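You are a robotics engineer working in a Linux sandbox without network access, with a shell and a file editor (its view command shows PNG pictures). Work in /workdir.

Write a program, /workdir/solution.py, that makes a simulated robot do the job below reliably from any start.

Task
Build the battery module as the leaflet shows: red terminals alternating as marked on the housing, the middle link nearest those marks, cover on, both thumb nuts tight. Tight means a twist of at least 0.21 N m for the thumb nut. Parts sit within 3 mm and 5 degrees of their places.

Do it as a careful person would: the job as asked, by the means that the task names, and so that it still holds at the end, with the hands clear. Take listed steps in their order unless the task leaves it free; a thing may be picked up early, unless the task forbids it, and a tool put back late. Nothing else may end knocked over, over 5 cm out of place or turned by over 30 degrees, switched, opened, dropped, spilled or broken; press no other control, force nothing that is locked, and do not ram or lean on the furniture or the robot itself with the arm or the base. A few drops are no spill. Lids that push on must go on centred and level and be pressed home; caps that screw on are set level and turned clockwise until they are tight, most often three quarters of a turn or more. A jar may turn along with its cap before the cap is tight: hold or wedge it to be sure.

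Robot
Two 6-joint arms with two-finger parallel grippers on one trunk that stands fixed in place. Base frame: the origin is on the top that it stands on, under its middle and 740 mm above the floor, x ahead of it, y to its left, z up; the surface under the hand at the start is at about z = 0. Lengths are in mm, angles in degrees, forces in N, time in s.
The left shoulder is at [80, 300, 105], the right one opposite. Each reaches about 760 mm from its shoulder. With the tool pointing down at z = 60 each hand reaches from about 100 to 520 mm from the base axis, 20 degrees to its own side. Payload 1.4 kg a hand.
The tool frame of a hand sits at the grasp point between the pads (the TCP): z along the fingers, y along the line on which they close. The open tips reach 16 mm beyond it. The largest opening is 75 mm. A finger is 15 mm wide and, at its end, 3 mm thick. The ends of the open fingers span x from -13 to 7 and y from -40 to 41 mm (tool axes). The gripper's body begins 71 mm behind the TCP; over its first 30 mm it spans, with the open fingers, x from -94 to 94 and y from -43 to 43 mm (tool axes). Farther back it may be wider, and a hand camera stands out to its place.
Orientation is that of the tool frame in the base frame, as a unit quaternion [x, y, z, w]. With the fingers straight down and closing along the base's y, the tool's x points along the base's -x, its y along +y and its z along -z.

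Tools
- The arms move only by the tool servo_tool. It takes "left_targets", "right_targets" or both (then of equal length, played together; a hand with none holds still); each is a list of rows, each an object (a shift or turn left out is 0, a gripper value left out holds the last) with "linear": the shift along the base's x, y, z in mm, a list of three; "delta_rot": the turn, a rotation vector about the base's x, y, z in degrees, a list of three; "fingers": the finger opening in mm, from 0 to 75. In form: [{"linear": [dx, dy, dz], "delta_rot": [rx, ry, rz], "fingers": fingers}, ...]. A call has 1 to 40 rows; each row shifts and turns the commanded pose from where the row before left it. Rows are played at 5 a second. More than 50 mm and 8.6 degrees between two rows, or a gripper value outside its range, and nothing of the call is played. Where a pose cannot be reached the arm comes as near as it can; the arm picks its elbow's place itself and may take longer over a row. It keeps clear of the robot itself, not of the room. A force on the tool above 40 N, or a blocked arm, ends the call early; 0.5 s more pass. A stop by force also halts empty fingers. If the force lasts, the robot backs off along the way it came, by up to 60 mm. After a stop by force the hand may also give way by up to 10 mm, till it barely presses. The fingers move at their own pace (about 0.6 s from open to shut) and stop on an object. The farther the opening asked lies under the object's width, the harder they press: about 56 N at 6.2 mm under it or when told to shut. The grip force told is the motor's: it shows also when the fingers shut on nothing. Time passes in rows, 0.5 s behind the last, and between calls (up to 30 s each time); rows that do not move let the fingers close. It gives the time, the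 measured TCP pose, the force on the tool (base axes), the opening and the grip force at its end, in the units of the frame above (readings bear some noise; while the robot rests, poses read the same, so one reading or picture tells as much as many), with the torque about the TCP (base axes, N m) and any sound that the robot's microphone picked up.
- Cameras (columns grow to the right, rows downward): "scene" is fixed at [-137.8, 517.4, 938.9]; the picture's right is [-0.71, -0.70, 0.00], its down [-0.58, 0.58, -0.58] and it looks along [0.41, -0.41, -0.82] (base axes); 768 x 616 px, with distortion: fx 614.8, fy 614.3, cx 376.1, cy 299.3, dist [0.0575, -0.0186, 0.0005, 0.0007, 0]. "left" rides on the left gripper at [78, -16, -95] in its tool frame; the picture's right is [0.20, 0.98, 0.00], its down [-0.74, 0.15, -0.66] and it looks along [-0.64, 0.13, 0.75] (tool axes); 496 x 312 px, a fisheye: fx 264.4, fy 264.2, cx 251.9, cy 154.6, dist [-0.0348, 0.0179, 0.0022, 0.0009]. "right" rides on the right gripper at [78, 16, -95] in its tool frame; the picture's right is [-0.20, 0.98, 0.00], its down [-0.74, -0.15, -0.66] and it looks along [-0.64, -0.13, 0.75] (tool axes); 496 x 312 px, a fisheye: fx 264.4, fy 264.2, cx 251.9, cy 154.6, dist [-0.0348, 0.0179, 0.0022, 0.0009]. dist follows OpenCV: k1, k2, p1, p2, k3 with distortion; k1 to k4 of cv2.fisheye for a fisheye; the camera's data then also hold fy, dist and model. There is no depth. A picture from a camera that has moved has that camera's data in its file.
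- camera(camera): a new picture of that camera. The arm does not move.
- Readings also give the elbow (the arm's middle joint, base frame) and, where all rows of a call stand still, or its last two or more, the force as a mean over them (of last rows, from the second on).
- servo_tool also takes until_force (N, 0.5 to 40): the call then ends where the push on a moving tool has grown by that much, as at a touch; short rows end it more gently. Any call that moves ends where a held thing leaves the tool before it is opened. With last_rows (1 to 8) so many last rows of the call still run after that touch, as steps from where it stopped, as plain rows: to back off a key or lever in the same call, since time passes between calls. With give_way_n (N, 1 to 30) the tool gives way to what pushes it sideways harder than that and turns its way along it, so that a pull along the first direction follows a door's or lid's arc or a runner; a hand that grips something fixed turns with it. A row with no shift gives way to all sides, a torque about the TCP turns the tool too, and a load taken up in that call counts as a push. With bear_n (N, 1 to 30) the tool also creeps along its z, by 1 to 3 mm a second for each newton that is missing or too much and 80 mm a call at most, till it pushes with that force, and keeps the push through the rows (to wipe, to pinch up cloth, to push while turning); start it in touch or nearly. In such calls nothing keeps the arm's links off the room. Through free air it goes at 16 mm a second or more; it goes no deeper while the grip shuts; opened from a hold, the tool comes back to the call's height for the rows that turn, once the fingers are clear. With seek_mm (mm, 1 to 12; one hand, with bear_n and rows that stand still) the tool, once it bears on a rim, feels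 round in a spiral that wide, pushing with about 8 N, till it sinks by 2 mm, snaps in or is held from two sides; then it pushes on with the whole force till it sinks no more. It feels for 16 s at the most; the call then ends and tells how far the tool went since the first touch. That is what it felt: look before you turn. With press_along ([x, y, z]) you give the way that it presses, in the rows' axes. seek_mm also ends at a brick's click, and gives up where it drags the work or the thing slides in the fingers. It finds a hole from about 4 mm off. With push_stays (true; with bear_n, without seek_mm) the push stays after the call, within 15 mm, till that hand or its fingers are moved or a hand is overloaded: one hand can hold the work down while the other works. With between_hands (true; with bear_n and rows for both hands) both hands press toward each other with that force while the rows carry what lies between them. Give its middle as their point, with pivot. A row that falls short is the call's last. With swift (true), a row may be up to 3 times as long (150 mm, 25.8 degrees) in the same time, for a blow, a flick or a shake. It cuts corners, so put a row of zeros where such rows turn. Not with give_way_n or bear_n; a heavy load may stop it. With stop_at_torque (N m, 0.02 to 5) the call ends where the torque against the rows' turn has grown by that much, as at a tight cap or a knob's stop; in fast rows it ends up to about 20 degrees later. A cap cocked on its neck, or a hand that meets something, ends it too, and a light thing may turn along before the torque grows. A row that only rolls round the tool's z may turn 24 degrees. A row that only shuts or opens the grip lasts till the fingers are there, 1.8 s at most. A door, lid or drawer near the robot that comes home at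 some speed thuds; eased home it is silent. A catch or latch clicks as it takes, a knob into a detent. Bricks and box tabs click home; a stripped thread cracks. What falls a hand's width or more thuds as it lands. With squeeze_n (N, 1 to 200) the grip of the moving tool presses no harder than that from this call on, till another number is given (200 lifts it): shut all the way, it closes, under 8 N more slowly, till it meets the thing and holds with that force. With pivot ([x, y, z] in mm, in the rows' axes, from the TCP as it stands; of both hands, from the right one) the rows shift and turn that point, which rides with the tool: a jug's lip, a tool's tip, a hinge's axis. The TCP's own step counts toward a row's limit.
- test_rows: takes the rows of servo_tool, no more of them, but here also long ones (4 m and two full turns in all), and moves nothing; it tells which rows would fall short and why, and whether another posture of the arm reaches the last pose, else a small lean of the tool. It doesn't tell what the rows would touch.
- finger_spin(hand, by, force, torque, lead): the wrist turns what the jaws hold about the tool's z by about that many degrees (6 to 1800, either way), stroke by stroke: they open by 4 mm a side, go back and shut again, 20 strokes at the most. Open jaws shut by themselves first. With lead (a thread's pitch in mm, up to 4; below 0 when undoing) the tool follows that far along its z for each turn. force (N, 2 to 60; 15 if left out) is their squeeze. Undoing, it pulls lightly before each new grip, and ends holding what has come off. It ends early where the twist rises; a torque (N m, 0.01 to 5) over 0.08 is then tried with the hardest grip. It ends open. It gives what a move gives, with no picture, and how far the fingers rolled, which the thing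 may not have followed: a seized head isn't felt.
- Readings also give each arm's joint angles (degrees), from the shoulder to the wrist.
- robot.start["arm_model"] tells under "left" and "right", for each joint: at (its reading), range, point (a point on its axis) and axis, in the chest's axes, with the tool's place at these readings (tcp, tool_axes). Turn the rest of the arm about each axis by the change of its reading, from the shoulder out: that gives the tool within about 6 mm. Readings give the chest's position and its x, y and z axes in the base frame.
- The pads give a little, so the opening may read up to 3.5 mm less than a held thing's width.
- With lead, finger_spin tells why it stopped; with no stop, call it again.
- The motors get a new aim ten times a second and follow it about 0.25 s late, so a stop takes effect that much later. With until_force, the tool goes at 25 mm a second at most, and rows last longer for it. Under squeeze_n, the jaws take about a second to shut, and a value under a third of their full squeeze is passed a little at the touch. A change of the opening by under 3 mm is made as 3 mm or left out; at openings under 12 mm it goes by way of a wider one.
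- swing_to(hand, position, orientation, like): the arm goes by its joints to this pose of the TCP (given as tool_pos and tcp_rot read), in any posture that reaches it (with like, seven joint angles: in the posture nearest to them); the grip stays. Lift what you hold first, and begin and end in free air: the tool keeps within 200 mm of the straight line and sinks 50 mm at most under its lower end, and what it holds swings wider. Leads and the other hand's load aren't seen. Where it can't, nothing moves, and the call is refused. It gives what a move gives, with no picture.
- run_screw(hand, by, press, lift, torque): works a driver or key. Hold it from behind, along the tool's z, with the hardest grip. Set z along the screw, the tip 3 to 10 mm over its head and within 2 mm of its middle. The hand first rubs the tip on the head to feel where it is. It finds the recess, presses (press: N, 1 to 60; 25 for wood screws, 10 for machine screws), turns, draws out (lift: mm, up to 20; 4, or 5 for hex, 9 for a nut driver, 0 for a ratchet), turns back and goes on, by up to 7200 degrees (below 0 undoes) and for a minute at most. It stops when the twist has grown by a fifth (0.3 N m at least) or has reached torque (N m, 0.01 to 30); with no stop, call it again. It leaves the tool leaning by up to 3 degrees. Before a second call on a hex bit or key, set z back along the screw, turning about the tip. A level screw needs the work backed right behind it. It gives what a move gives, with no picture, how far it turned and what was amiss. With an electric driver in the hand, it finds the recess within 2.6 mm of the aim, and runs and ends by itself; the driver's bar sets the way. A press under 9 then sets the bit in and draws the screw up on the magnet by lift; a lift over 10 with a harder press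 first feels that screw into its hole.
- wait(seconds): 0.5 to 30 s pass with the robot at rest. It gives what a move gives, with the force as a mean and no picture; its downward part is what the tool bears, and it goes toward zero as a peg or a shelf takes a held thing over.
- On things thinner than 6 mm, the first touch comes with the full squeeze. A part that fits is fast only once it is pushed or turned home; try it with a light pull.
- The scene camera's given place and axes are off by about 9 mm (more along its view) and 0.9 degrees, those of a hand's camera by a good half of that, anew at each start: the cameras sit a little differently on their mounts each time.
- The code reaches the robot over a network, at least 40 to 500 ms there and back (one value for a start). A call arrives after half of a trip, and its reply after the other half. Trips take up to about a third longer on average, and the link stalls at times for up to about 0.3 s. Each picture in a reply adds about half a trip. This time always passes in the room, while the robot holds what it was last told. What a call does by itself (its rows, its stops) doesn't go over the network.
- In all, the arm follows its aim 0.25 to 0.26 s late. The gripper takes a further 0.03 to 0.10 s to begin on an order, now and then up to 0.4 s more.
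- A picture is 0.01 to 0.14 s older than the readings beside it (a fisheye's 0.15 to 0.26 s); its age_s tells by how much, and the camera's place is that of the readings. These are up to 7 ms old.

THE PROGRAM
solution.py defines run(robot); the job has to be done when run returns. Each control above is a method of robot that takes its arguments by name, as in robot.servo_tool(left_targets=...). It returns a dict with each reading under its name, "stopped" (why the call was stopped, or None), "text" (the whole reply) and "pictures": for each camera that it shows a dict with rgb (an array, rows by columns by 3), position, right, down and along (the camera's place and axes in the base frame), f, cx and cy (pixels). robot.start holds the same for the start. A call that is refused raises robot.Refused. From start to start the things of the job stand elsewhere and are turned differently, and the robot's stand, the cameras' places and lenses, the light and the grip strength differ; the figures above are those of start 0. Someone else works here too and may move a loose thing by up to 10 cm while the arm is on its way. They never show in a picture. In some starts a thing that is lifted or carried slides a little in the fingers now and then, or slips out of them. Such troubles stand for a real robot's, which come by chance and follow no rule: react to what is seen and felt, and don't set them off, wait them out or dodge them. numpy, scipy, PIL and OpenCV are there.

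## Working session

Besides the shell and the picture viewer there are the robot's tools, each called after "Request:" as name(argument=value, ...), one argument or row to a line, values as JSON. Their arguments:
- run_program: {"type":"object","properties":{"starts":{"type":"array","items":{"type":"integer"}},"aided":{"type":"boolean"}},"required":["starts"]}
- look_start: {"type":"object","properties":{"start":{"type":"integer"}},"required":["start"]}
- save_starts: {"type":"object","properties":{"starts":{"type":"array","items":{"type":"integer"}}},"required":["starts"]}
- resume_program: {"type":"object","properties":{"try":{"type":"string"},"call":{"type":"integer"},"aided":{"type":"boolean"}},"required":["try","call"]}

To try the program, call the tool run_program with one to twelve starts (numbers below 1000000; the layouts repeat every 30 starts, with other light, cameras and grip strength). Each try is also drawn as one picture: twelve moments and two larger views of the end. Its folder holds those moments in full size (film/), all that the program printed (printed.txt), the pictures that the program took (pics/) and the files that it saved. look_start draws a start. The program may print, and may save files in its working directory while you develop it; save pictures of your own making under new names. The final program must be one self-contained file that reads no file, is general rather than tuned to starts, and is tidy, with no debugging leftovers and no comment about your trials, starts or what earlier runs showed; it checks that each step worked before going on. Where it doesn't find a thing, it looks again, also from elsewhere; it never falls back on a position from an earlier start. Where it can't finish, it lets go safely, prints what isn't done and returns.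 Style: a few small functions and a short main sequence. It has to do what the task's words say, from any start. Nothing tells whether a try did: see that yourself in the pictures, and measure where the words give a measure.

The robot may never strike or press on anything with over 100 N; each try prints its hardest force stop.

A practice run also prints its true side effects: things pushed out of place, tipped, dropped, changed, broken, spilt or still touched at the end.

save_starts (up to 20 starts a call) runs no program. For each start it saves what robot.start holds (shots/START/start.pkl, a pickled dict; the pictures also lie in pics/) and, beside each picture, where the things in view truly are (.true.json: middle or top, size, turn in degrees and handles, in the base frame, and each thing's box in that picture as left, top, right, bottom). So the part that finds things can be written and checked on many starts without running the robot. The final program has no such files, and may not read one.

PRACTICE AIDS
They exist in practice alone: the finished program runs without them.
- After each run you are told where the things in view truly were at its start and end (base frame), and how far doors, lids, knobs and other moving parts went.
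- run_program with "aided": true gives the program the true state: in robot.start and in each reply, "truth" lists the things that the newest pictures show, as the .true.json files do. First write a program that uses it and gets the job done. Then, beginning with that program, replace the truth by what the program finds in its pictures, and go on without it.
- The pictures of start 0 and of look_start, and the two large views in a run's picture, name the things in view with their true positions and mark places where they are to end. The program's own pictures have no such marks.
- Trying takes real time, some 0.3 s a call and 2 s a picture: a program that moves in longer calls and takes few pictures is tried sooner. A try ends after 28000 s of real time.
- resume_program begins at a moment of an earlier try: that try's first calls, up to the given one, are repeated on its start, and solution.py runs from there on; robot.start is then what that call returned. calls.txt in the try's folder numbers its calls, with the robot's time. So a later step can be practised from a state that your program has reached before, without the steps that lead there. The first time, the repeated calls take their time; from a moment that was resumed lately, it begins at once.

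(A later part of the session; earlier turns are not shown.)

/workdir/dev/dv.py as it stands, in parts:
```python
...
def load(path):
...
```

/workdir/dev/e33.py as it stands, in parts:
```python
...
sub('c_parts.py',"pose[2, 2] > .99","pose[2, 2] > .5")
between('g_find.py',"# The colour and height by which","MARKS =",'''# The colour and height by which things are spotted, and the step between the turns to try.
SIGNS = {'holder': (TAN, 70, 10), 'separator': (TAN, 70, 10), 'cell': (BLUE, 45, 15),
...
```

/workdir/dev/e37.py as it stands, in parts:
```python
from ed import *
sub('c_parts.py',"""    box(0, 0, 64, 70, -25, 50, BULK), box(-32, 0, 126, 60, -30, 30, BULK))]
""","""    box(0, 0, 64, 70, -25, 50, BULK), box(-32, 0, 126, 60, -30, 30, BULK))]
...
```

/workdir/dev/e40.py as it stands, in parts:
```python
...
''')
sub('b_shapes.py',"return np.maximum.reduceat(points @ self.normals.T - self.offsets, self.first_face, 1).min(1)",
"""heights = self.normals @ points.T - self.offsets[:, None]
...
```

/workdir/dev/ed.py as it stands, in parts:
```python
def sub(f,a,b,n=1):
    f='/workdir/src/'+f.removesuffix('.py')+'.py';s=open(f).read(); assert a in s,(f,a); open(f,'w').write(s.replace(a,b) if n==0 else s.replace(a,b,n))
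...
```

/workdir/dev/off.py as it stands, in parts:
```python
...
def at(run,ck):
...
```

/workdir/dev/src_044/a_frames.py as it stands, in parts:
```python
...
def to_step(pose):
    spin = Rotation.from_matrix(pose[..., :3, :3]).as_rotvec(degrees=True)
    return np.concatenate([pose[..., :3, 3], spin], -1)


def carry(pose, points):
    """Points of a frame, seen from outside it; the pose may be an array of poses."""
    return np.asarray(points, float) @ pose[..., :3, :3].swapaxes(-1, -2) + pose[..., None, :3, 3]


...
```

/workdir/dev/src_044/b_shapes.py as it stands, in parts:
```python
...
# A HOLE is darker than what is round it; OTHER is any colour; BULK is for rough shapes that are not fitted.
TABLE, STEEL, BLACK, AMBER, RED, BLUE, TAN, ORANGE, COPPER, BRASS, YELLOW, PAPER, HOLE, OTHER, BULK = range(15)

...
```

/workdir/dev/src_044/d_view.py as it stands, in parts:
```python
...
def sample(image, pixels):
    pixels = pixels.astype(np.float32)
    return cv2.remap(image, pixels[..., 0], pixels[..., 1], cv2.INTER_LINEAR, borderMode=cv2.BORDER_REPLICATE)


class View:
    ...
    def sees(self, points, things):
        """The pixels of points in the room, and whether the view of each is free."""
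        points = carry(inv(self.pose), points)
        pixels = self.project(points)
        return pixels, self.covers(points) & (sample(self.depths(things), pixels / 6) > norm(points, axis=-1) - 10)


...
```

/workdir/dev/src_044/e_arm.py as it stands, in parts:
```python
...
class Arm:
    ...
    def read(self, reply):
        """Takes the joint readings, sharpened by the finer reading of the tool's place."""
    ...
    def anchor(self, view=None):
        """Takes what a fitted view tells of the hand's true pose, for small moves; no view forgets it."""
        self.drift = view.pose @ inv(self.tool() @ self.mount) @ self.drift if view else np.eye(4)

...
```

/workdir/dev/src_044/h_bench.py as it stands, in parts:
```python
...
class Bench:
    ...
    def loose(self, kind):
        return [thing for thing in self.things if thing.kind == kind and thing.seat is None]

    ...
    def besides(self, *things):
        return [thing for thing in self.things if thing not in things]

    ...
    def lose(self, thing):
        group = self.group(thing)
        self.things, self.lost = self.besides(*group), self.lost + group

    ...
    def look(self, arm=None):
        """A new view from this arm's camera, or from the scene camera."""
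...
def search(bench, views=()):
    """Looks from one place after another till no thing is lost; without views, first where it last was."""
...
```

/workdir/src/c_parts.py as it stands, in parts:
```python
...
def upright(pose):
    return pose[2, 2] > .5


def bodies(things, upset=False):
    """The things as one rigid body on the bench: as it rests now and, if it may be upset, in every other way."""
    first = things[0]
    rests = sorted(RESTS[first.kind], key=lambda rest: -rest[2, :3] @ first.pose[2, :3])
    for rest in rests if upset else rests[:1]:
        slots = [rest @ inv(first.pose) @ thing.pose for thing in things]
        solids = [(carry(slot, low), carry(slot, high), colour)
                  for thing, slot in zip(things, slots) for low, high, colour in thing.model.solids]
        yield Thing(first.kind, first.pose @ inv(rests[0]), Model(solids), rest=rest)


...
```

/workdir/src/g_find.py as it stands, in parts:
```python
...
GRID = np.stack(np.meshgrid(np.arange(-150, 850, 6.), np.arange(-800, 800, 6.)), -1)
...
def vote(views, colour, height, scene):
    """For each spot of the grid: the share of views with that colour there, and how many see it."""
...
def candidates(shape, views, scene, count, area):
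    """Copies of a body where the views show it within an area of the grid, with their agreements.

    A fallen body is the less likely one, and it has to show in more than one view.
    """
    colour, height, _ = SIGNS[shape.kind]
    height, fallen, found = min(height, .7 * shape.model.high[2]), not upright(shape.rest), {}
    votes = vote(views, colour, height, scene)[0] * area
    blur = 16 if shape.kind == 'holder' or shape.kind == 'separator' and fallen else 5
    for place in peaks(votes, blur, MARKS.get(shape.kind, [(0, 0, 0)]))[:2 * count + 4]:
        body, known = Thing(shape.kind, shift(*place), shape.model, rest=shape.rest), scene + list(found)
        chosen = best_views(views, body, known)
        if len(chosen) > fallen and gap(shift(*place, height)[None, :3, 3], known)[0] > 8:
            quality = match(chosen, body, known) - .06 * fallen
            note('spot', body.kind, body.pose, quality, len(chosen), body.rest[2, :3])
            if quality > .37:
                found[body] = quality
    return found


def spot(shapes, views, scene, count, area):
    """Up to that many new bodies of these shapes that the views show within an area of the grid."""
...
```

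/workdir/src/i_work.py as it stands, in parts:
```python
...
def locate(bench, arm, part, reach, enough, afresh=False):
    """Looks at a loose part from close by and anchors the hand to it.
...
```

```bash
cd /workdir; cp dev/final_044.py solution.py; for s in 169 186 170 189; do grep -E "MOVE|tap|rubbed|placed" runs/046_start$s/notes.txt | awk '/MOVE/{n++} n<4' | cut -c1-130 ; grep -vE " (guess|register|housing|leaflet|measure|checkpoint)" runs/046_start$s/notes.txt | awk '/MISHAP/{f=1} f' | grep -vE "spot .* 0\.[012][0-9] " | cut -c1-170 | head -40; echo; done
```

```text
[33 c50 r81] MOVE separator right (72,90,18) 60 0 0 0 -2.79 [414.9 -402.3 8 0 0 79.5] [373.3 -142 16 0 0 91.1]
[56 c133 r140] tap 0 [-0.3 -0.3 44.9 -0.2 -0.1 -0.2] [0 0 0 0 0 -0.]
[62 c144 r151] placed True [0.1 0.3 0.2 0 0.4 0.5]
[62 c144 r151] MOVE separator right (72,90,18) 60 0 0 0 -2.82 [406.3 -441.7 8 0 0 79.7] [371.8 -65.4 16 0 0 91.1]
[80 c196 r188] tap 0 [-0.6 0.1 44 0.1 0 0 ] [0 0 0 0 0 0.]
[86 c208 r200] placed True [-0.3 0.9 0.4 0.1 0.2 0.4]
[86 c208 r201] MOVE separator right (72,90,18) 60 0 0 0 -2.46 [421.5 -358.8 8 0 0 79.9] [372.6 -103.7 16 0 0 91.1]
[99 c246 r228] MISHAP dropped for practice
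[107 c259 r239] spot separator [102.3 -166.4 0 0 0 23.1] 0.30 2 [0 0 1.]
[107 c259 r240] spot separator [143.5 -146.3 0 0 0 112.7] 0.86 2 [-1 0 0.]
[107 c259 r241] MOVE separator right (87,0,126) 60 0 0 0 -12.78 [161.6 -189.5 2 -85.6 57 85.6] [169.2 55.7 2 -59.5 75 59.5]
[114 c283 r256] locate separator 0.88 [0 -3.1 2 0.3 0 0 ] [0 -0.4 0.1 0.1 0 -0.1] 0.88 0.01
[117 c288 r260] locate separator 0.90 [0 0.3 0.8 -0.3 0 0 ] [0.2 0.7 -0.2 0 0 -0.1] 0.90
[122 c297 r264] gripped 54.60 58.10 [-0.6 -0.8 -0.6 0.3 -0.1 0.6]
[132 c312 r281] miss [-0.3 -0.26 1.57 0.17 0 0.02] [1.1 -0.3 0.7 -0.4 0.1 -0.4]
[134 c318 r286] lowered -3 [-0.5 -0.2 0.7 0.1 -0.3 0 ] [0.9 1.9 1.3]
[142 c332 r297] spot separator [176.8 98.9 0 0 0 -102.4] 0.87 2 [-1 0 0.]
[142 c332 r297] spot separator [203 90 0 0 0 166.8] 0.34 2 [0 0 1.]
[142 c332 r299] MOVE separator left (87,0,66) 60 0 0 27 -7.81 [166.7 53.1 2 -60.1 74.7 60.1] [372.6 -103.7 16 0 0 -88.9]
[147 c344 r308] locate separator 0.89 [0 -3.5 2.7 0.1 0 0 ] [-0.4 -1.2 4 -0.1 -0.1 0 ] 0.89 0.37
[150 c349 r312] locate separator 0.91 [0 -0.5 0 0 0 0 ] [-0.1 -0.4 1.2 0 0 0 ] 0.91
[155 c359 r320] gripped 54.80 58.20 [-0.3 1.3 -0.4 -0.2 0 -0.1]
[163 c378 r343] miss [2.38 -1.95 -4.48 -0.26 -0.32 0.13] [0.3 -0.1 3.6 -0.3 -0.5 -0.2]
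[168 c390 r356] miss [-2.15 -1.09 -0.66 -0.15 0.69 -0.5 ] [0.8 -0.2 2.5 0.1 0.1 -0.1]
[172 c406 r365] tap 0 [0.9 0.2 45.7 0.1 -0.2 -0.1] [0 0 0 0 0 -0.]
[173 c409 r369] lowered 27 [7.2 5.4 38.5 1.6 -1.6 -0.4] [1.5 0.3 1.8]
[174 c413 r373] rubbed 32 [2.5 3.7 39.6 1 -1.3 -0.1] [1.8 -3.8 -0.5]
[175 c418 r378] rubbed 32 [4.6 2.7 36.8 0.7 -0.9 -0.3] [4.6 -5.2 -1.9]
[176 c422 r382] rubbed 32 [4.6 3.8 35.4 0.6 -0.8 -0.6] [3.5 -6 -2.3]
[177 c425 r385] lowered 27 [1.9 -1.7 25.4 -0.3 -0.3 -0.2] [0.6 -1.4 -0.9]
[181 c440 r396] tap 1 [-0.5 -1.6 41.7 -0.2 0.5 0 ] [0 0 0 0 0 -0.]
[182 c443 r398] lowered 27 [4 -0.9 38.3 0.1 -1.4 -0.4] [1.2 -0.1 2.2]
[183 c447 r401] rubbed 32 [1 3.3 35.9 0.5 -0.4 0.2] [4.7 -5 -1.1]
[184 c451 r404] lowered 27 [0.7 -1.5 23.2 -0.3 0.3 -0.4] [0.9 0.1 -2.1]
[185 c453 r406] lowered 27 [0 -0.1 23.6 -0.2 0.2 -0.4] [4.6 -2.9 -0.5]
[189 c456 r410] placed True [-0.2 0.6 3.4 -0.6 0.5 -0.2]
[192 c462 r415] placed True [-0.1 0.2 0.5 -0.3 0.3 0.4]

[35 c87 r95] MOVE separator left (72,90,18) 60 0 0 0 -3.22 [246.2 -91.2 8 0 0 -153 ] [374.5 132.8 16 0 0 -134.3]
[57 c155 r137] tap 0 [-0.3 -0.5 43.9 -0.1 0 0 ] [0 0 0 0 0 0.]
[63 c168 r148] placed True [0.2 0.4 -0.6 -0.3 0 0.1]
[63 c168 r149] MOVE separator left (72,90,22) 60 0 0 0 -3.43 [319.7 -51 8 0 0 -153 ] [428 187.6 16 0 0 -134.3]
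[86 c231 r198] tap 0 [0.1 -0.1 43.5 0 -0.1 0 ] [0 0 0 0 0 -0.]
[92 c244 r209] placed True [0.2 0 0.1 -0.4 0 0.1]
[92 c244 r210] MOVE separator left (72,90,18) 60 0 0 0 -2.88 [283.1 -71.5 8 0 0 -153.1] [401.2 160.2 16 0 0 -134.3]
[109 c299 r251] MISHAP dropped for practice
[119 c314 r263] spot separator [204.4 437.2 0 0 0 1.7] 0.37 2 [0 0 1.]
[119 c314 r263] spot separator [238.6 415.6 0 0 0 91.7] 0.86 2 [-1 0 0.]
[119 c314 r264] MOVE separator left (87,0,63) 60 0 0 27 -13.52 [240 368.8 2 -70.5 68.5 70.5] [401.2 160.2 16 0 0 45.7]
[125 c340 r278] locate separator 0.89 [0 1.8 2.4 0.2 0 0 ] [-0.2 -0.5 2 0 0 0 ] 0.89 -0.05
[128 c346 r283] locate separator 0.91 [0 -0.1 1.1 -0.2 0 0 ] [0 0 0.1 0 0 0 ] 0.91
[133 c356 r288] gripped 55.00 50.80 [-0.4 0.6 -0.6 -0.1 -0.1 -0.2]
[143 c399 r335] miss [-0.27 0.84 -6.92 0.47 0.57 0.17] [0.9 -0.2 0.8 0.1 -0.2 0 ]
[147 c416 r348] tap 0 [0 0.2 43.4 0.2 0 -0.1] [0 0 0 0 0 -0.]
[148 c420 r352] lowered 27 [-0.1 0.4 24.7 0.3 0.1 0.1] [-1 1.4 -2.7]
[149 c423 r354] lowered 27 [0.2 -0.8 26.1 0 0 0 ] [0.1 -0.1 -1.9]
[153 c427 r361] placed True [0.6 0.4 -0.5 -0.1 0.3 -0.1]

[31 c49 r82] MOVE separator right (72,90,30) 60 0 0 0 -5.27 [556.9 -214.7 8 0 0 124.2] [305.2 -73.7 16 0 0 135.2]
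[47 c122 r129] tap 0 [-0.6 -0.5 44.8 -0.2 0.2 -0.1] [0 0 0 0 0 -0.]
[53 c133 r140] placed True [0 -0.4 0 0.5 0.3 -0.2]
[53 c133 r141] MOVE separator right (72,90,34) 60 0 0 0 -5.82 [578.3 -249.6 8 0 0 124.3] [359.6 -127.6 16 0 0 135.2]
[71 c183 r178] tap 0 [-0.1 0.1 44.5 0 0 0 ] [0 0 0 0 0 0.]
[77 c194 r189] placed True [-0.1 -0.7 -0.7 -0.2 0.2 -0.1]
[77 c194 r189] MOVE separator right (72,90,30) 60 0 0 0 -4.29 [531 -180.5 8 0 0 124.4] [332.4 -100.7 16 0 0 135.2]
[92 c242 r222] MISHAP dropped for practice
[102 c259 r233] spot separator [262 -429 0 0 0 70.5] 0.30 2 [-1 0 0.]
[102 c259 r234] spot separator [262.5 -427.9 0 0 0 -109.4] 0.30 2 [-1 0 0.]
[107 c273 r246] spot separator [262.1 -430.1 0 0 0 -109.1] 0.60 3 [-1 0 0.]
[107 c273 r249] MOVE separator right (87,0,-60) 60 0 0 0 -25.62 [246.8 -474.4 2 -55.1 77.3 55.1] [323.8 262.2 2 94 49.2 -94 ]
[113 c298 r269] locate separator 0.32 [0 2.9 1.7 0.1 0 0 ] [-0.1 -1.4 0.6 0.2 0 0 ] 0.32 0.27 -0.01
[113 c298 r269] MISHAP the separator is no longer where it was

[29 c52 r84] MOVE separator left (72,90,38) 60 0 0 0 -7.93 [486.9 -41.1 8 0 0 -82.1] [369.1 240.1 16 0 0 -87.2]
[55 c168 r154] tap 0 [0.7 0.3 44.2 0.1 -0.1 0.1] [0 0 0 0 0 -0.]
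[61 c181 r164] placed True [0.1 0.2 0 -0.2 0.2 -0.2]
[61 c181 r165] MOVE separator left (72,90,58) 60 0 0 0 -17.30 [494.9 -125.6 8 0 0 -82.1] [372.8 163.6 16 0 0 -87.2]
[92 c296 r256] tap 0 [0 -0.2 43.7 0 -0.1 -0.1] [0 0 0 0 0 -0.]
[98 c308 r268] placed True [0.3 1 -0.4 0.2 -0.5 0.5]
[98 c308 r268] MOVE separator left (72,90,50) 60 0 0 0 -12.43 [489.3 -83.5 8 0 0 -81.8] [371 201.9 16 0 0 -87.2]
[119 c391 r325] MISHAP dropped for practice
[126 c407 r336] spot separator [269.9 -140 0 0 0 9.8] 0.83 2 [-1 0 0.]
[126 c407 r337] MOVE separator right (87,0,-63) 60 0 0 0 -13.54 [316 -132 2 122.1 10.5 -122.1] [342.2 -176.6 2 93.1 50.1 -93.1]
[133 c429 r351] locate separator 0.81 [0 0.8 -0.4 0.5 0 0 ] [-0.1 -0.5 0.3 0.1 0.1 0 ] 0.81 0.01
[136 c435 r354] locate separator 0.88 [0 -0.8 0.3 -0.1 0 0 ] [-0.1 -0.6 0.3 0 0 0 ] 0.88
[141 c446 r360] gripped 54.60 57.90 [0.2 1.4 -0.2 -0.2 0.1 -0.3]
[150 c463 r378] miss [3.28 0.54 -0.23 0.08 -0.4 0.06] [-0.4 -0.4 0.9 0.1 -0.2 0.1]
[154 c472 r387] miss [-0.21 -0.38 -0.27 0.03 0.15 0.05] [-0.2 -0.4 0.8 0 -0.2 0 ]
[155 c478 r391] lowered -3 [-0.2 0.8 -1 0 0.1 0 ] [1.5 -0.3 3.7]
[162 c492 r402] spot separator [320.8 -215.2 0 0 0 55.7] 0.75 2 [-1 0 0.]
[162 c492 r403] MOVE separator right (87,0,57) 60 0 0 27 -8.79 [347.2 -176.5 2 93.6 49.5 -93.6] [371 201.9 16 0 0 92.8]
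[168 c516 r417] locate separator 0.91 [0 0.9 1.7 -0.2 0 0 ] [0.2 -0.3 1.8 0 0 0 ] 0.91 0.44
[170 c522 r421] locate separator 0.93 [0 0.4 -0.2 0 0 0 ] [0 0 0.2 0.1 0 0 ] 0.93
[174 c535 r427] gripped 54.90 57.50 [1.7 1.6 -1.1 -0.1 0.7 -0.2]
[179 c551 r447] miss [0.72 -5.38 -7.17 0.25 1.44 -0.17] [1.6 -0.5 1.6 -0.6 -0.6 -0.1]
[185 c572 r464] miss [3.41 3.04 -4.41 0.88 -0.39 0.2 ] [0 -0.1 3.1 0.2 -1.3 -0.1]
[191 c591 r483] miss [-2.46 -2.58 0.09 -0.34 1.57 0.19] [-0.4 -0.2 3.1 0 0.2 0.1]
[197 c610 r503] miss [-1.41 2.51 -3.04 0.29 0.56 0.16] [-0.7 -0.2 3.2 0.1 0.5 -0.1]
[201 c629 r519] tap 0 [-0.3 -1.6 43.5 -0.1 0 -0.1] [0 0 0 0 0 0.]
[202 c633 r523] lowered 27 [0.9 1.4 31.1 -0.1 -0.1 0.3] [-3.1 -4.2 -1.7]
[203 c636 r526] lowered 27 [0.1 0 28.7 -0.1 0 0.1] [-0.2 0.2 -1.4]
[207 c640 r531] placed True [0.8 0.1 -3.6 0.9 0.1 0 ]
[210 c646 r536] placed True [0.1 0.3 0.1 0.3 -0.1 -0.1]
```

```bash
cd /workdir/runs/046_start170; python3 -c "
import cv2,numpy as np,glob
print(sorted(glob.glob('v*.jpg')))
a=[cv2.imread('v113_loc.jpg'),cv2.imread('../046_start189/v133_loc.jpg')]
cv2.imwrite('/tmp/m.png',np.hstack(a))"; sed -n 1,104p /workdir/src/d_view.py
```

```text
['v035_loc.jpg', 'v037_loc.jpg', 'v046_mea.jpg', 'v053_mea.jpg', 'v056_loc.jpg', 'v058_loc.jpg', 'v067_mea.jpg', 'v070_mea.jpg', 'v077_mea.jpg', 'v081_loc.jpg', 'v083_loc.jpg', 'v113_loc.jpg']
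# ---------------------------------------------------------------- pictures

# Middle and half width of the hue, then the ranges of saturation and of value.
COLOURS = {
    TABLE: (143, 35, .13, .5, .15, 2), STEEL: (0, 999, -1, .18, .25, 2), BLACK: (0, 999, -1, .5, -1, .32),
    AMBER: (37, 8, .6, 2, .3, 2), RED: (0, 11, .4, 2, .2, 2), BLUE: (214, 20, .45, 2, .1, 2),
    TAN: (42, 14, .2, .53, .12, 2), ORANGE: (18, 10, .45, 2, .16, 2), COPPER: (26, 18, .24, 2, .15, 2),
    BRASS: (60, 30, .35, .75, .1, 2), YELLOW: (49, 10, .46, 2, .35, 2), PAPER: (0, 999, -1, .22, .55, 9)}
TABLE_GREEN = np.array([.375, .49, .42])


def balance(rgb, gain):
    """The gain that gives the mat its true green, or the given gain if too little of the mat shows."""
    pixels = cv2.blur(rgb, (3, 3))[::4, ::4].reshape(-1, 3).astype(np.float32)
    red, green, blue = pixels.T
    mat = pixels[(green > 1.18 * red) & (green > 1.02 * blue) & (green > 30)]
    return TABLE_GREEN / np.median(mat, 0) if len(mat) > 400 else gain


def colour_maps(image):
    """For each colour, how well each pixel has it."""
    def ramp(x):
        return np.clip(x + .5, 0, 1)

    hue, sat, val = cv2.split(cv2.cvtColor(cv2.GaussianBlur(image, (0, 0), .8), cv2.COLOR_RGB2HSV))
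    maps = np.full((OTHER + 1,) + hue.shape, .5, np.float32)
    for colour, (middle, spread, sat_low, sat_high, val_low, val_high) in COLOURS.items():
        maps[colour] = (ramp((spread - abs((hue - middle + 180) % 360 - 180)) / 8)
                        * ramp((sat - sat_low) / .12) * ramp((sat_high - sat) / .12)
                        * ramp((val - val_low) / .1) * ramp((val_high - val) / .1))
    maps[HOLE] = ramp((.8 - val / (cv2.GaussianBlur(val, (0, 0), 5) + .01)) / .2)
    return maps


def sample(image, pixels):
    pixels = pixels.astype(np.float32)
    return cv2.remap(image, pixels[..., 0], pixels[..., 1], cv2.INTER_LINEAR, borderMode=cv2.BORDER_REPLICATE)


class View:
    """A picture with its lens, the camera's pose and what of the robot stood in front of it."""

    def __init__(self, picture, arm=None):
        self.arm, self.postures, self.blockers = arm, {}, []
        self.gain = balance(picture['rgb'], arm.lens.gain if arm else 1 / 255)
        self.image = (picture['rgb'] * self.gain).astype(np.float32)
        self.maps = colour_maps(self.image)
        self.size = np.array(self.image.shape[1::-1])
        self.fisheye = picture['model'] == 'fisheye'
        self.dist = np.array(picture['dist'], float)
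        self.focal = np.array([picture['f'], picture['fy']])
        self.centre = np.array([picture['cx'], picture['cy']])
        axes = np.column_stack([picture['right'], picture['down'], picture['along']])
        self.pose = frame(picture['position'], Rotation.from_matrix(axes).as_matrix())

    def project(self, points):
        """The pixels of points in the camera's frame."""
        x, y, z = np.moveaxis(points, -1, 0)
        k = self.dist
        if self.fisheye:
            radius = np.hypot(x, y) + 1e-9
            angle = np.arctan2(radius, z)
            scale = angle * np.polyval([*k[3::-1], 1], angle ** 2) / radius
            return np.stack([x * scale, y * scale], -1) * self.focal + self.centre
        x, y = x / np.maximum(z, 1e-3), y / np.maximum(z, 1e-3)
        square = np.minimum(x * x + y * y, 3)
        scale = np.polyval([k[4], k[1], k[0], 1], square) + 2 * k[2] * y + 2 * k[3] * x
        return np.stack([x * scale + k[3] * square, y * scale + k[2] * square], -1) * self.focal + self.centre

    def rays(self, pixels):
        """Unit rays through the pixels, in the camera's frame."""
        flat = (np.reshape(pixels, (-1, 1, 2)) - self.centre) / self.focal
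        undistort = cv2.fisheye.undistortPoints if self.fisheye else cv2.undistortPoints
        flat = undistort(flat, np.eye(3), self.dist)[:, 0]
        return unit(np.c_[flat, np.ones(len(flat))])

    def covers(self, points):
        pixels = self.project(points)
        return ((pixels > 3) & (pixels < self.size - 4)).all(-1) & (points[..., 2] > 15)

    def cast(self, rays, things):
        """Depth and colour of what the rays meet first among the things and the robot."""
        depths, colours = np.full(len(rays), np.inf), np.full(len(rays), TABLE)
        for model, pose in self.blockers + [(thing.model, inv(self.pose) @ thing.pose) for thing in things]:
            near = np.flatnonzero(norm(np.cross(rays, carry(pose, model.middle)), axis=1) < model.radius)
            if len(near):
                depth, colour = model.cast(pose, rays[near])
                colours[near] = np.where(depth < depths[near], colour, colours[near])
                depths[near] = np.minimum(depth, depths[near])
        return depths, colours

    def depths(self, things):
        """The depth of the nearest thing round every sixth pixel."""
        grid = np.stack(np.meshgrid(*(np.arange(0, side + 6, 6.) for side in self.size)), -1)
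        depths = self.cast(self.rays(grid), things)[0].reshape(grid.shape[:2])
        return cv2.erode(np.minimum(depths, 1e4).astype(np.float32), np.ones((3, 3)))

    def sees(self, points, things):
        """The pixels of points in the room, and whether the view of each is free."""
        points = carry(inv(self.pose), points)
        pixels = self.project(points)
        return pixels, self.covers(points) & (sample(self.depths(things), pixels / 6) > norm(points, axis=-1) - 10)
```

View /tmp/m.png

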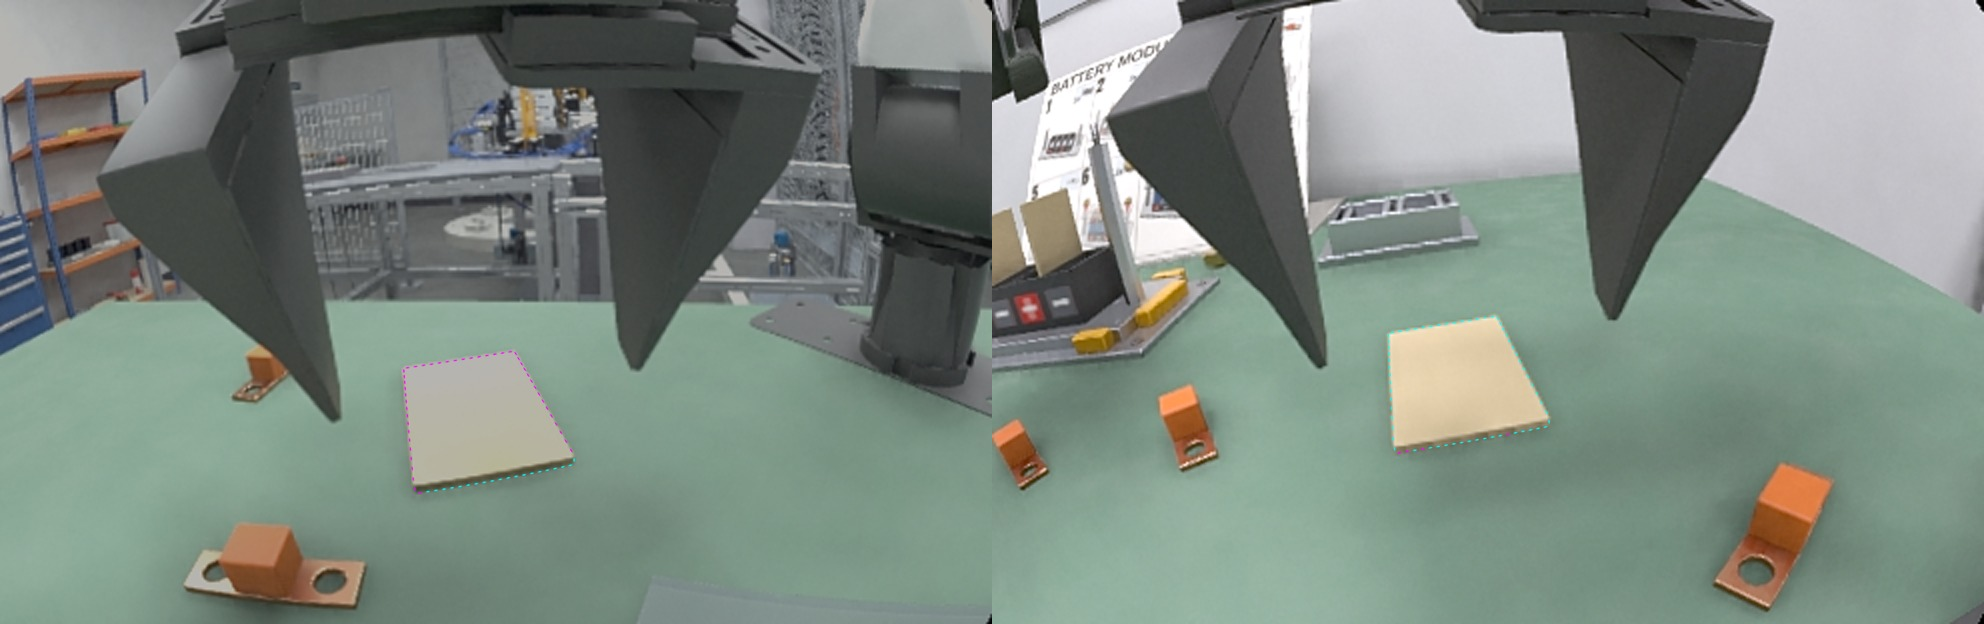

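```bash
cd /workdir/dev; export OMP_NUM_THREADS=1 OPENBLAS_NUM_THREADS=1; python3 - <<'E'
from ed import *
sub('b_shapes.py',"""TABLE, STEEL, BLACK, AMBER, RED, BLUE, TAN, ORANGE, COPPER, BRASS, YELLOW, PAPER, HOLE, OTHER, BULK = range(15)""",
"""TABLE, STEEL, BLACK, AMBER, RED, BLUE, TAN, PALE, ORANGE, COPPER, BRASS, YELLOW, PAPER, HOLE, OTHER, BULK = range(16)""")
sub('d_view.py',"""PAPER: (0, 999, -1, .22, .55, 9)}""","""PAPER: (0, 999, -1, .22, .55, 9),
    PALE: (40, 45, -1, .53, .15, 2)}""")
E
cat > t85.py <<'E'
import off,numpy as np,glob,re,sys,pickle,time
from off import *
L=pickle.load(open('/workdir/runs/046_start170/log.pkl','rb'))
b=at('046_start170','loc112');part=b.loose('separator')[0];ims=[]
for k in range(95,len(L)):
    n,kw,r=L[k]
    if n=='servo_tool':
        for a in b.arms: a.read(r)
    if n=='camera':
        b.robot.k=k-1;arm=b.arms[kw['camera']=='right'];v=b.look(arm)
        pts=carry(part.pose,[(-2,y,z) for y in(-12,12) for z in (25,70)])
        px,free=v.sees(pts[None],b.besides(part))
        if free.all():
            hsv=cv2.cvtColor(cv2.GaussianBlur(v.image,(0,0),.8),cv2.COLOR_RGB2HSV)
            print(k,np.round(sample(hsv,px)[0].T,2).tolist(),np.round(sample(v.maps[PALE],px)[0],1))
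            ims.append(np.vstack([np.clip(v.image[...,::-1],0,1)**.7,np.dstack([v.maps[PALE]]*3)]))
cv2.imwrite('/tmp/m.png',(np.hstack(ims[:4])*255).astype(np.uint8))
E
python3 t85.py | sed -E 's/([0-9]\.[0-9]{2})[0-9]+/\1/g'
```

```text
99 [[28.21, 24.18, 38.45, 33.16], [0.07, 0.05, 0.10, 0.07], [0.60, 0.60, 0.60, 0.60]] [1. 1. 1. 1.]
102 [[46.97, 46.79, 49.20, 47.0], [0.15, 0.15, 0.18, 0.15], [0.62, 0.62, 0.62, 0.62]] [1. 1. 1. 1.]
104 [[38.43, 37.06, 38.97, 39.33], [0.31, 0.31, 0.33, 0.33], [0.81, 0.82, 0.76, 0.81]] [1. 1. 1. 1.]
107 [[52.47, 52.79, 52.52, 53.47], [0.18, 0.20, 0.18, 0.20], [0.57, 0.57, 0.57, 0.57]] [1. 1. 1. 1.]
113 [[49.43, 54.75, 48.93, 55.65], [0.07, 0.15, 0.07, 0.15], [0.62, 0.62, 0.62, 0.62]] [1. 1. 1. 1.]
119 [[47.63, 41.11, 45.04, 38.50], [0.09, 0.05, 0.07, 0.05], [0.55, 0.55, 0.55, 0.55]] [1. 1. 1. 1.]
121 [[48.47, 52.25, 47.93, 51.13], [0.17, 0.25, 0.15, 0.21], [0.61, 0.61, 0.61, 0.61]] [1. 1. 1. 1.]
123 [[40.65, 41.38, 39.72, 40.27], [0.33, 0.33, 0.31, 0.33], [0.76, 0.69, 0.77, 0.73]] [1. 1. 1. 1.]
125 [[55.63, 54.70, 53.68, 54.38], [0.12, 0.12, 0.11, 0.11], [0.62, 0.62, 0.62, 0.62]] [1. 1. 1. 1.]
128 [[38.27, 37.02, 36.68, 37.95], [0.33, 0.31, 0.31, 0.33], [0.76, 0.76, 0.79, 0.79]] [1. 1. 1. 1.]
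130 [[46.24, 49.93, 45.06, 50.06], [0.07, 0.10, 0.07, 0.10], [0.58, 0.58, 0.58, 0.58]] [1. 1. 1. 1.]
133 [[41.20, 40.27, 39.15, 38.18], [0.31, 0.31, 0.31, 0.31], [0.81, 0.77, 0.81, 0.79]] [1. 1. 1. 1.]
142 [[41.56, 41.24, 39.45, 35.09], [0.05, 0.05, 0.05, 0.03], [0.62, 0.62, 0.62, 0.62]] [1. 1. 1. 1.]
147 [[56.65, 56.93, 56.34, 56.88], [0.10, 0.12, 0.10, 0.11], [0.64, 0.64, 0.64, 0.64]] [1. 1. 1. 1.]
175 [[84.84, 81.73, 41.79, 38.50], [0.18, 0.18, 0.30, 0.31], [0.55, 0.57, 0.80, 0.81]] [0.6 0.7 1.  1. ]
```

View /tmp/m.png

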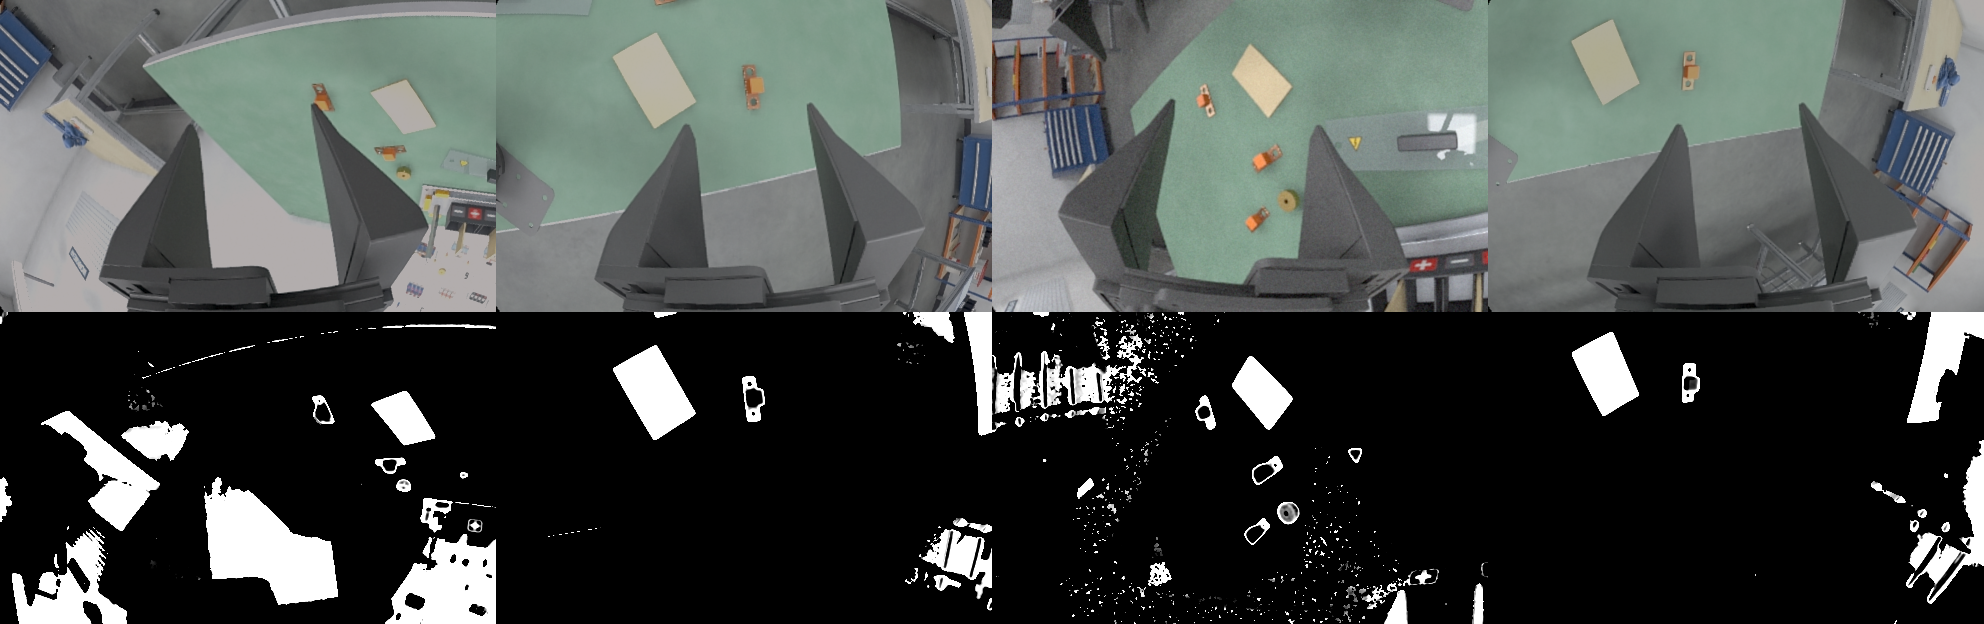

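```bash
cd /workdir/dev; export OMP_NUM_THREADS=1 OPENBLAS_NUM_THREADS=1; python3 - <<'E'
from ed import *
sub('d_view.py',"PALE: (40, 45, -1, .53, .15, 2)}","PALE: (350, 110, -1, .53, .15, 2)}")
sub('c_parts.py',"""    \"\"\"The things as one rigid body on the bench: as it rests now and, if it may be upset, in every other way.\"\"\"
""","""    \"\"\"The things as one rigid body on the bench: as it rests now and, if it may be upset, in every other way.

    A lying separator is so brightly lit that it may lose its colour.
    \"\"\"
""")
sub('c_parts.py',"solids = [(carry(slot, low), carry(slot, high), colour)","solids = [(carry(slot, low), carry(slot, high), PALE if colour == TAN and not upright(rest) else colour)")
sub('g_find.py',"""    votes = vote(views, colour, height, scene)[0] * area
    blur = 16 if shape.kind == 'holder' or shape.kind == 'separator' and fallen else 5
""","""    pale = PALE in shape.model.colours
    votes = np.mean([vote(views, each, height, scene)[0] for each in [colour] + [PALE] * pale], axis=0) * area
    blur = 16 if pale or shape.kind == 'holder' else 5
""")
E
cat > t86.py <<'E'
import off,numpy as np,glob,re,sys,pickle,time
from off import *
off.show=lambda *a:None
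N=[];off.note=lambda *a:N.append(a)
for run in sys.argv[1:]:
    d='/workdir/runs/'+run;L=pickle.load(open(d+'/log.pkl','rb'))
    ck=min(glob.glob(d+'/mis*.pkl'),key=lambda s:int(re.search(r'mis(\d+)',s)[1])).split('/')[-1][:-4]
    b=at(run,ck);part=next(a.load for a in b.arms if a.load);part.mishaps=[1]
    for a in b.arms: a.load=None;a.anchor()
    b.lose(part);views=[];pose0=part.pose
    stop=min([int(re.search(r'loc(\d+)',s)[1]) for s in glob.glob(d+'/loc*.pkl') if int(re.search(r'loc(\d+)',s)[1])>int(ck[3:])])
    for k in range(int(ck[3:])+1,stop):
        n,kw,r=L[k]
        if n=='servo_tool':
            for a in b.arms: a.read(r)
        if n=='camera':
            b.robot.k=k-1;views.append(b.look(b.arms[kw['camera']=='right']))
    for name,area in ('near',b.area&(norm(GRID-pose0[:2,3],axis=2)<150)),('all',b.area):
        N.clear();found=spot(bodies([part],True),views[:2],b.things,1,area)
        print(run,name,len(views),[np.round(to_step(f.pose)).tolist() for f in found],' '.join('%s%.2f'%('FU'[int(upright(np.eye(4)*x[5][2]))],x[3]) for x in N if x[0]=='spot'))
    b=at(run,'loc%d'%stop);part=next(t for t in b.loose('separator') if not upright(t.pose));part.mishaps=[1];N.clear()
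    locate(b,b.arms[L[stop+1][1]['camera']=='right'],part,16,.33,True);n=[x for x in N if x[0]=='locate'][0];print('   locate',np.round(n[5:],2),np.round(to_step(n[3]),1))
E
python3 t86.py 046_start170 046_start169 046_start186 046_start189 045_start182; grep -n "'spot'" ../src/*.py
```

```text
046_start170 near 4 [[263.0, -428.0, 0.0, -0.0, 0.0, 71.0]] U0.08 U0.15 U0.16 U0.06 U0.13 U0.07 F0.87 F0.44
046_start170 all 4 [[263.0, -428.0, 0.0, -0.0, 0.0, 71.0]] U0.08 U0.07 U0.15 U0.16 U0.06 U0.13 F0.87 F0.44 F0.13 F0.10
   locate [ 0.89 -0.01] [-0.   2.8  3.   0.1  0.  -0. ]
046_start169 near 2 [[144.0, -143.0, 0.0, -0.0, 0.0, 113.0]] U0.09 U0.30 U0.07 U0.03 U0.05 U0.10 F0.79
046_start169 all 2 [[144.0, -143.0, 0.0, -0.0, 0.0, 113.0]] U0.09 U0.30 U0.11 U0.07 U0.03 U0.04 F0.79 F0.16
   locate [0.88 0.01] [ 0.  -3.1  2.   0.3 -0.   0. ]
046_start186 near 2 [[239.0, 416.0, -0.0, 0.0, 0.0, 92.0]] U0.37 U0.13 F0.87
046_start186 all 2 [[239.0, 416.0, -0.0, 0.0, 0.0, 92.0]] U0.37 U0.07 U0.07 U0.12 U0.10 U0.13 F0.87
   locate [ 0.89 -0.05] [-0.   1.8  2.5  0.2 -0.   0. ]
046_start189 near 2 [[270.0, -138.0, 0.0, -0.0, 0.0, 10.0]] U0.21 U0.24 U0.04 U0.06 F0.86
046_start189 all 2 [[270.0, -138.0, 0.0, -0.0, 0.0, 10.0]] U0.06 U0.21 U0.24 U0.11 U0.10 U0.12 F0.86
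   locate [0.85 0.01] [-0.   0.8 -0.   0.5  0.   0. ]
045_start182 near 2 [[116.0, -561.0, 0.0, -0.0, 0.0, 48.0]] U0.28 F0.81
045_start182 all 2 [[116.0, -561.0, 0.0, -0.0, 0.0, 48.0]] U0.28 F0.81
   locate [0.89 0.05] [-0.  -1.9  6.7 -0.4  0.   0. ]
../src/g_find.py:100:            note('spot', body.kind, body.pose, quality, len(chosen), body.rest[2, :3])
```

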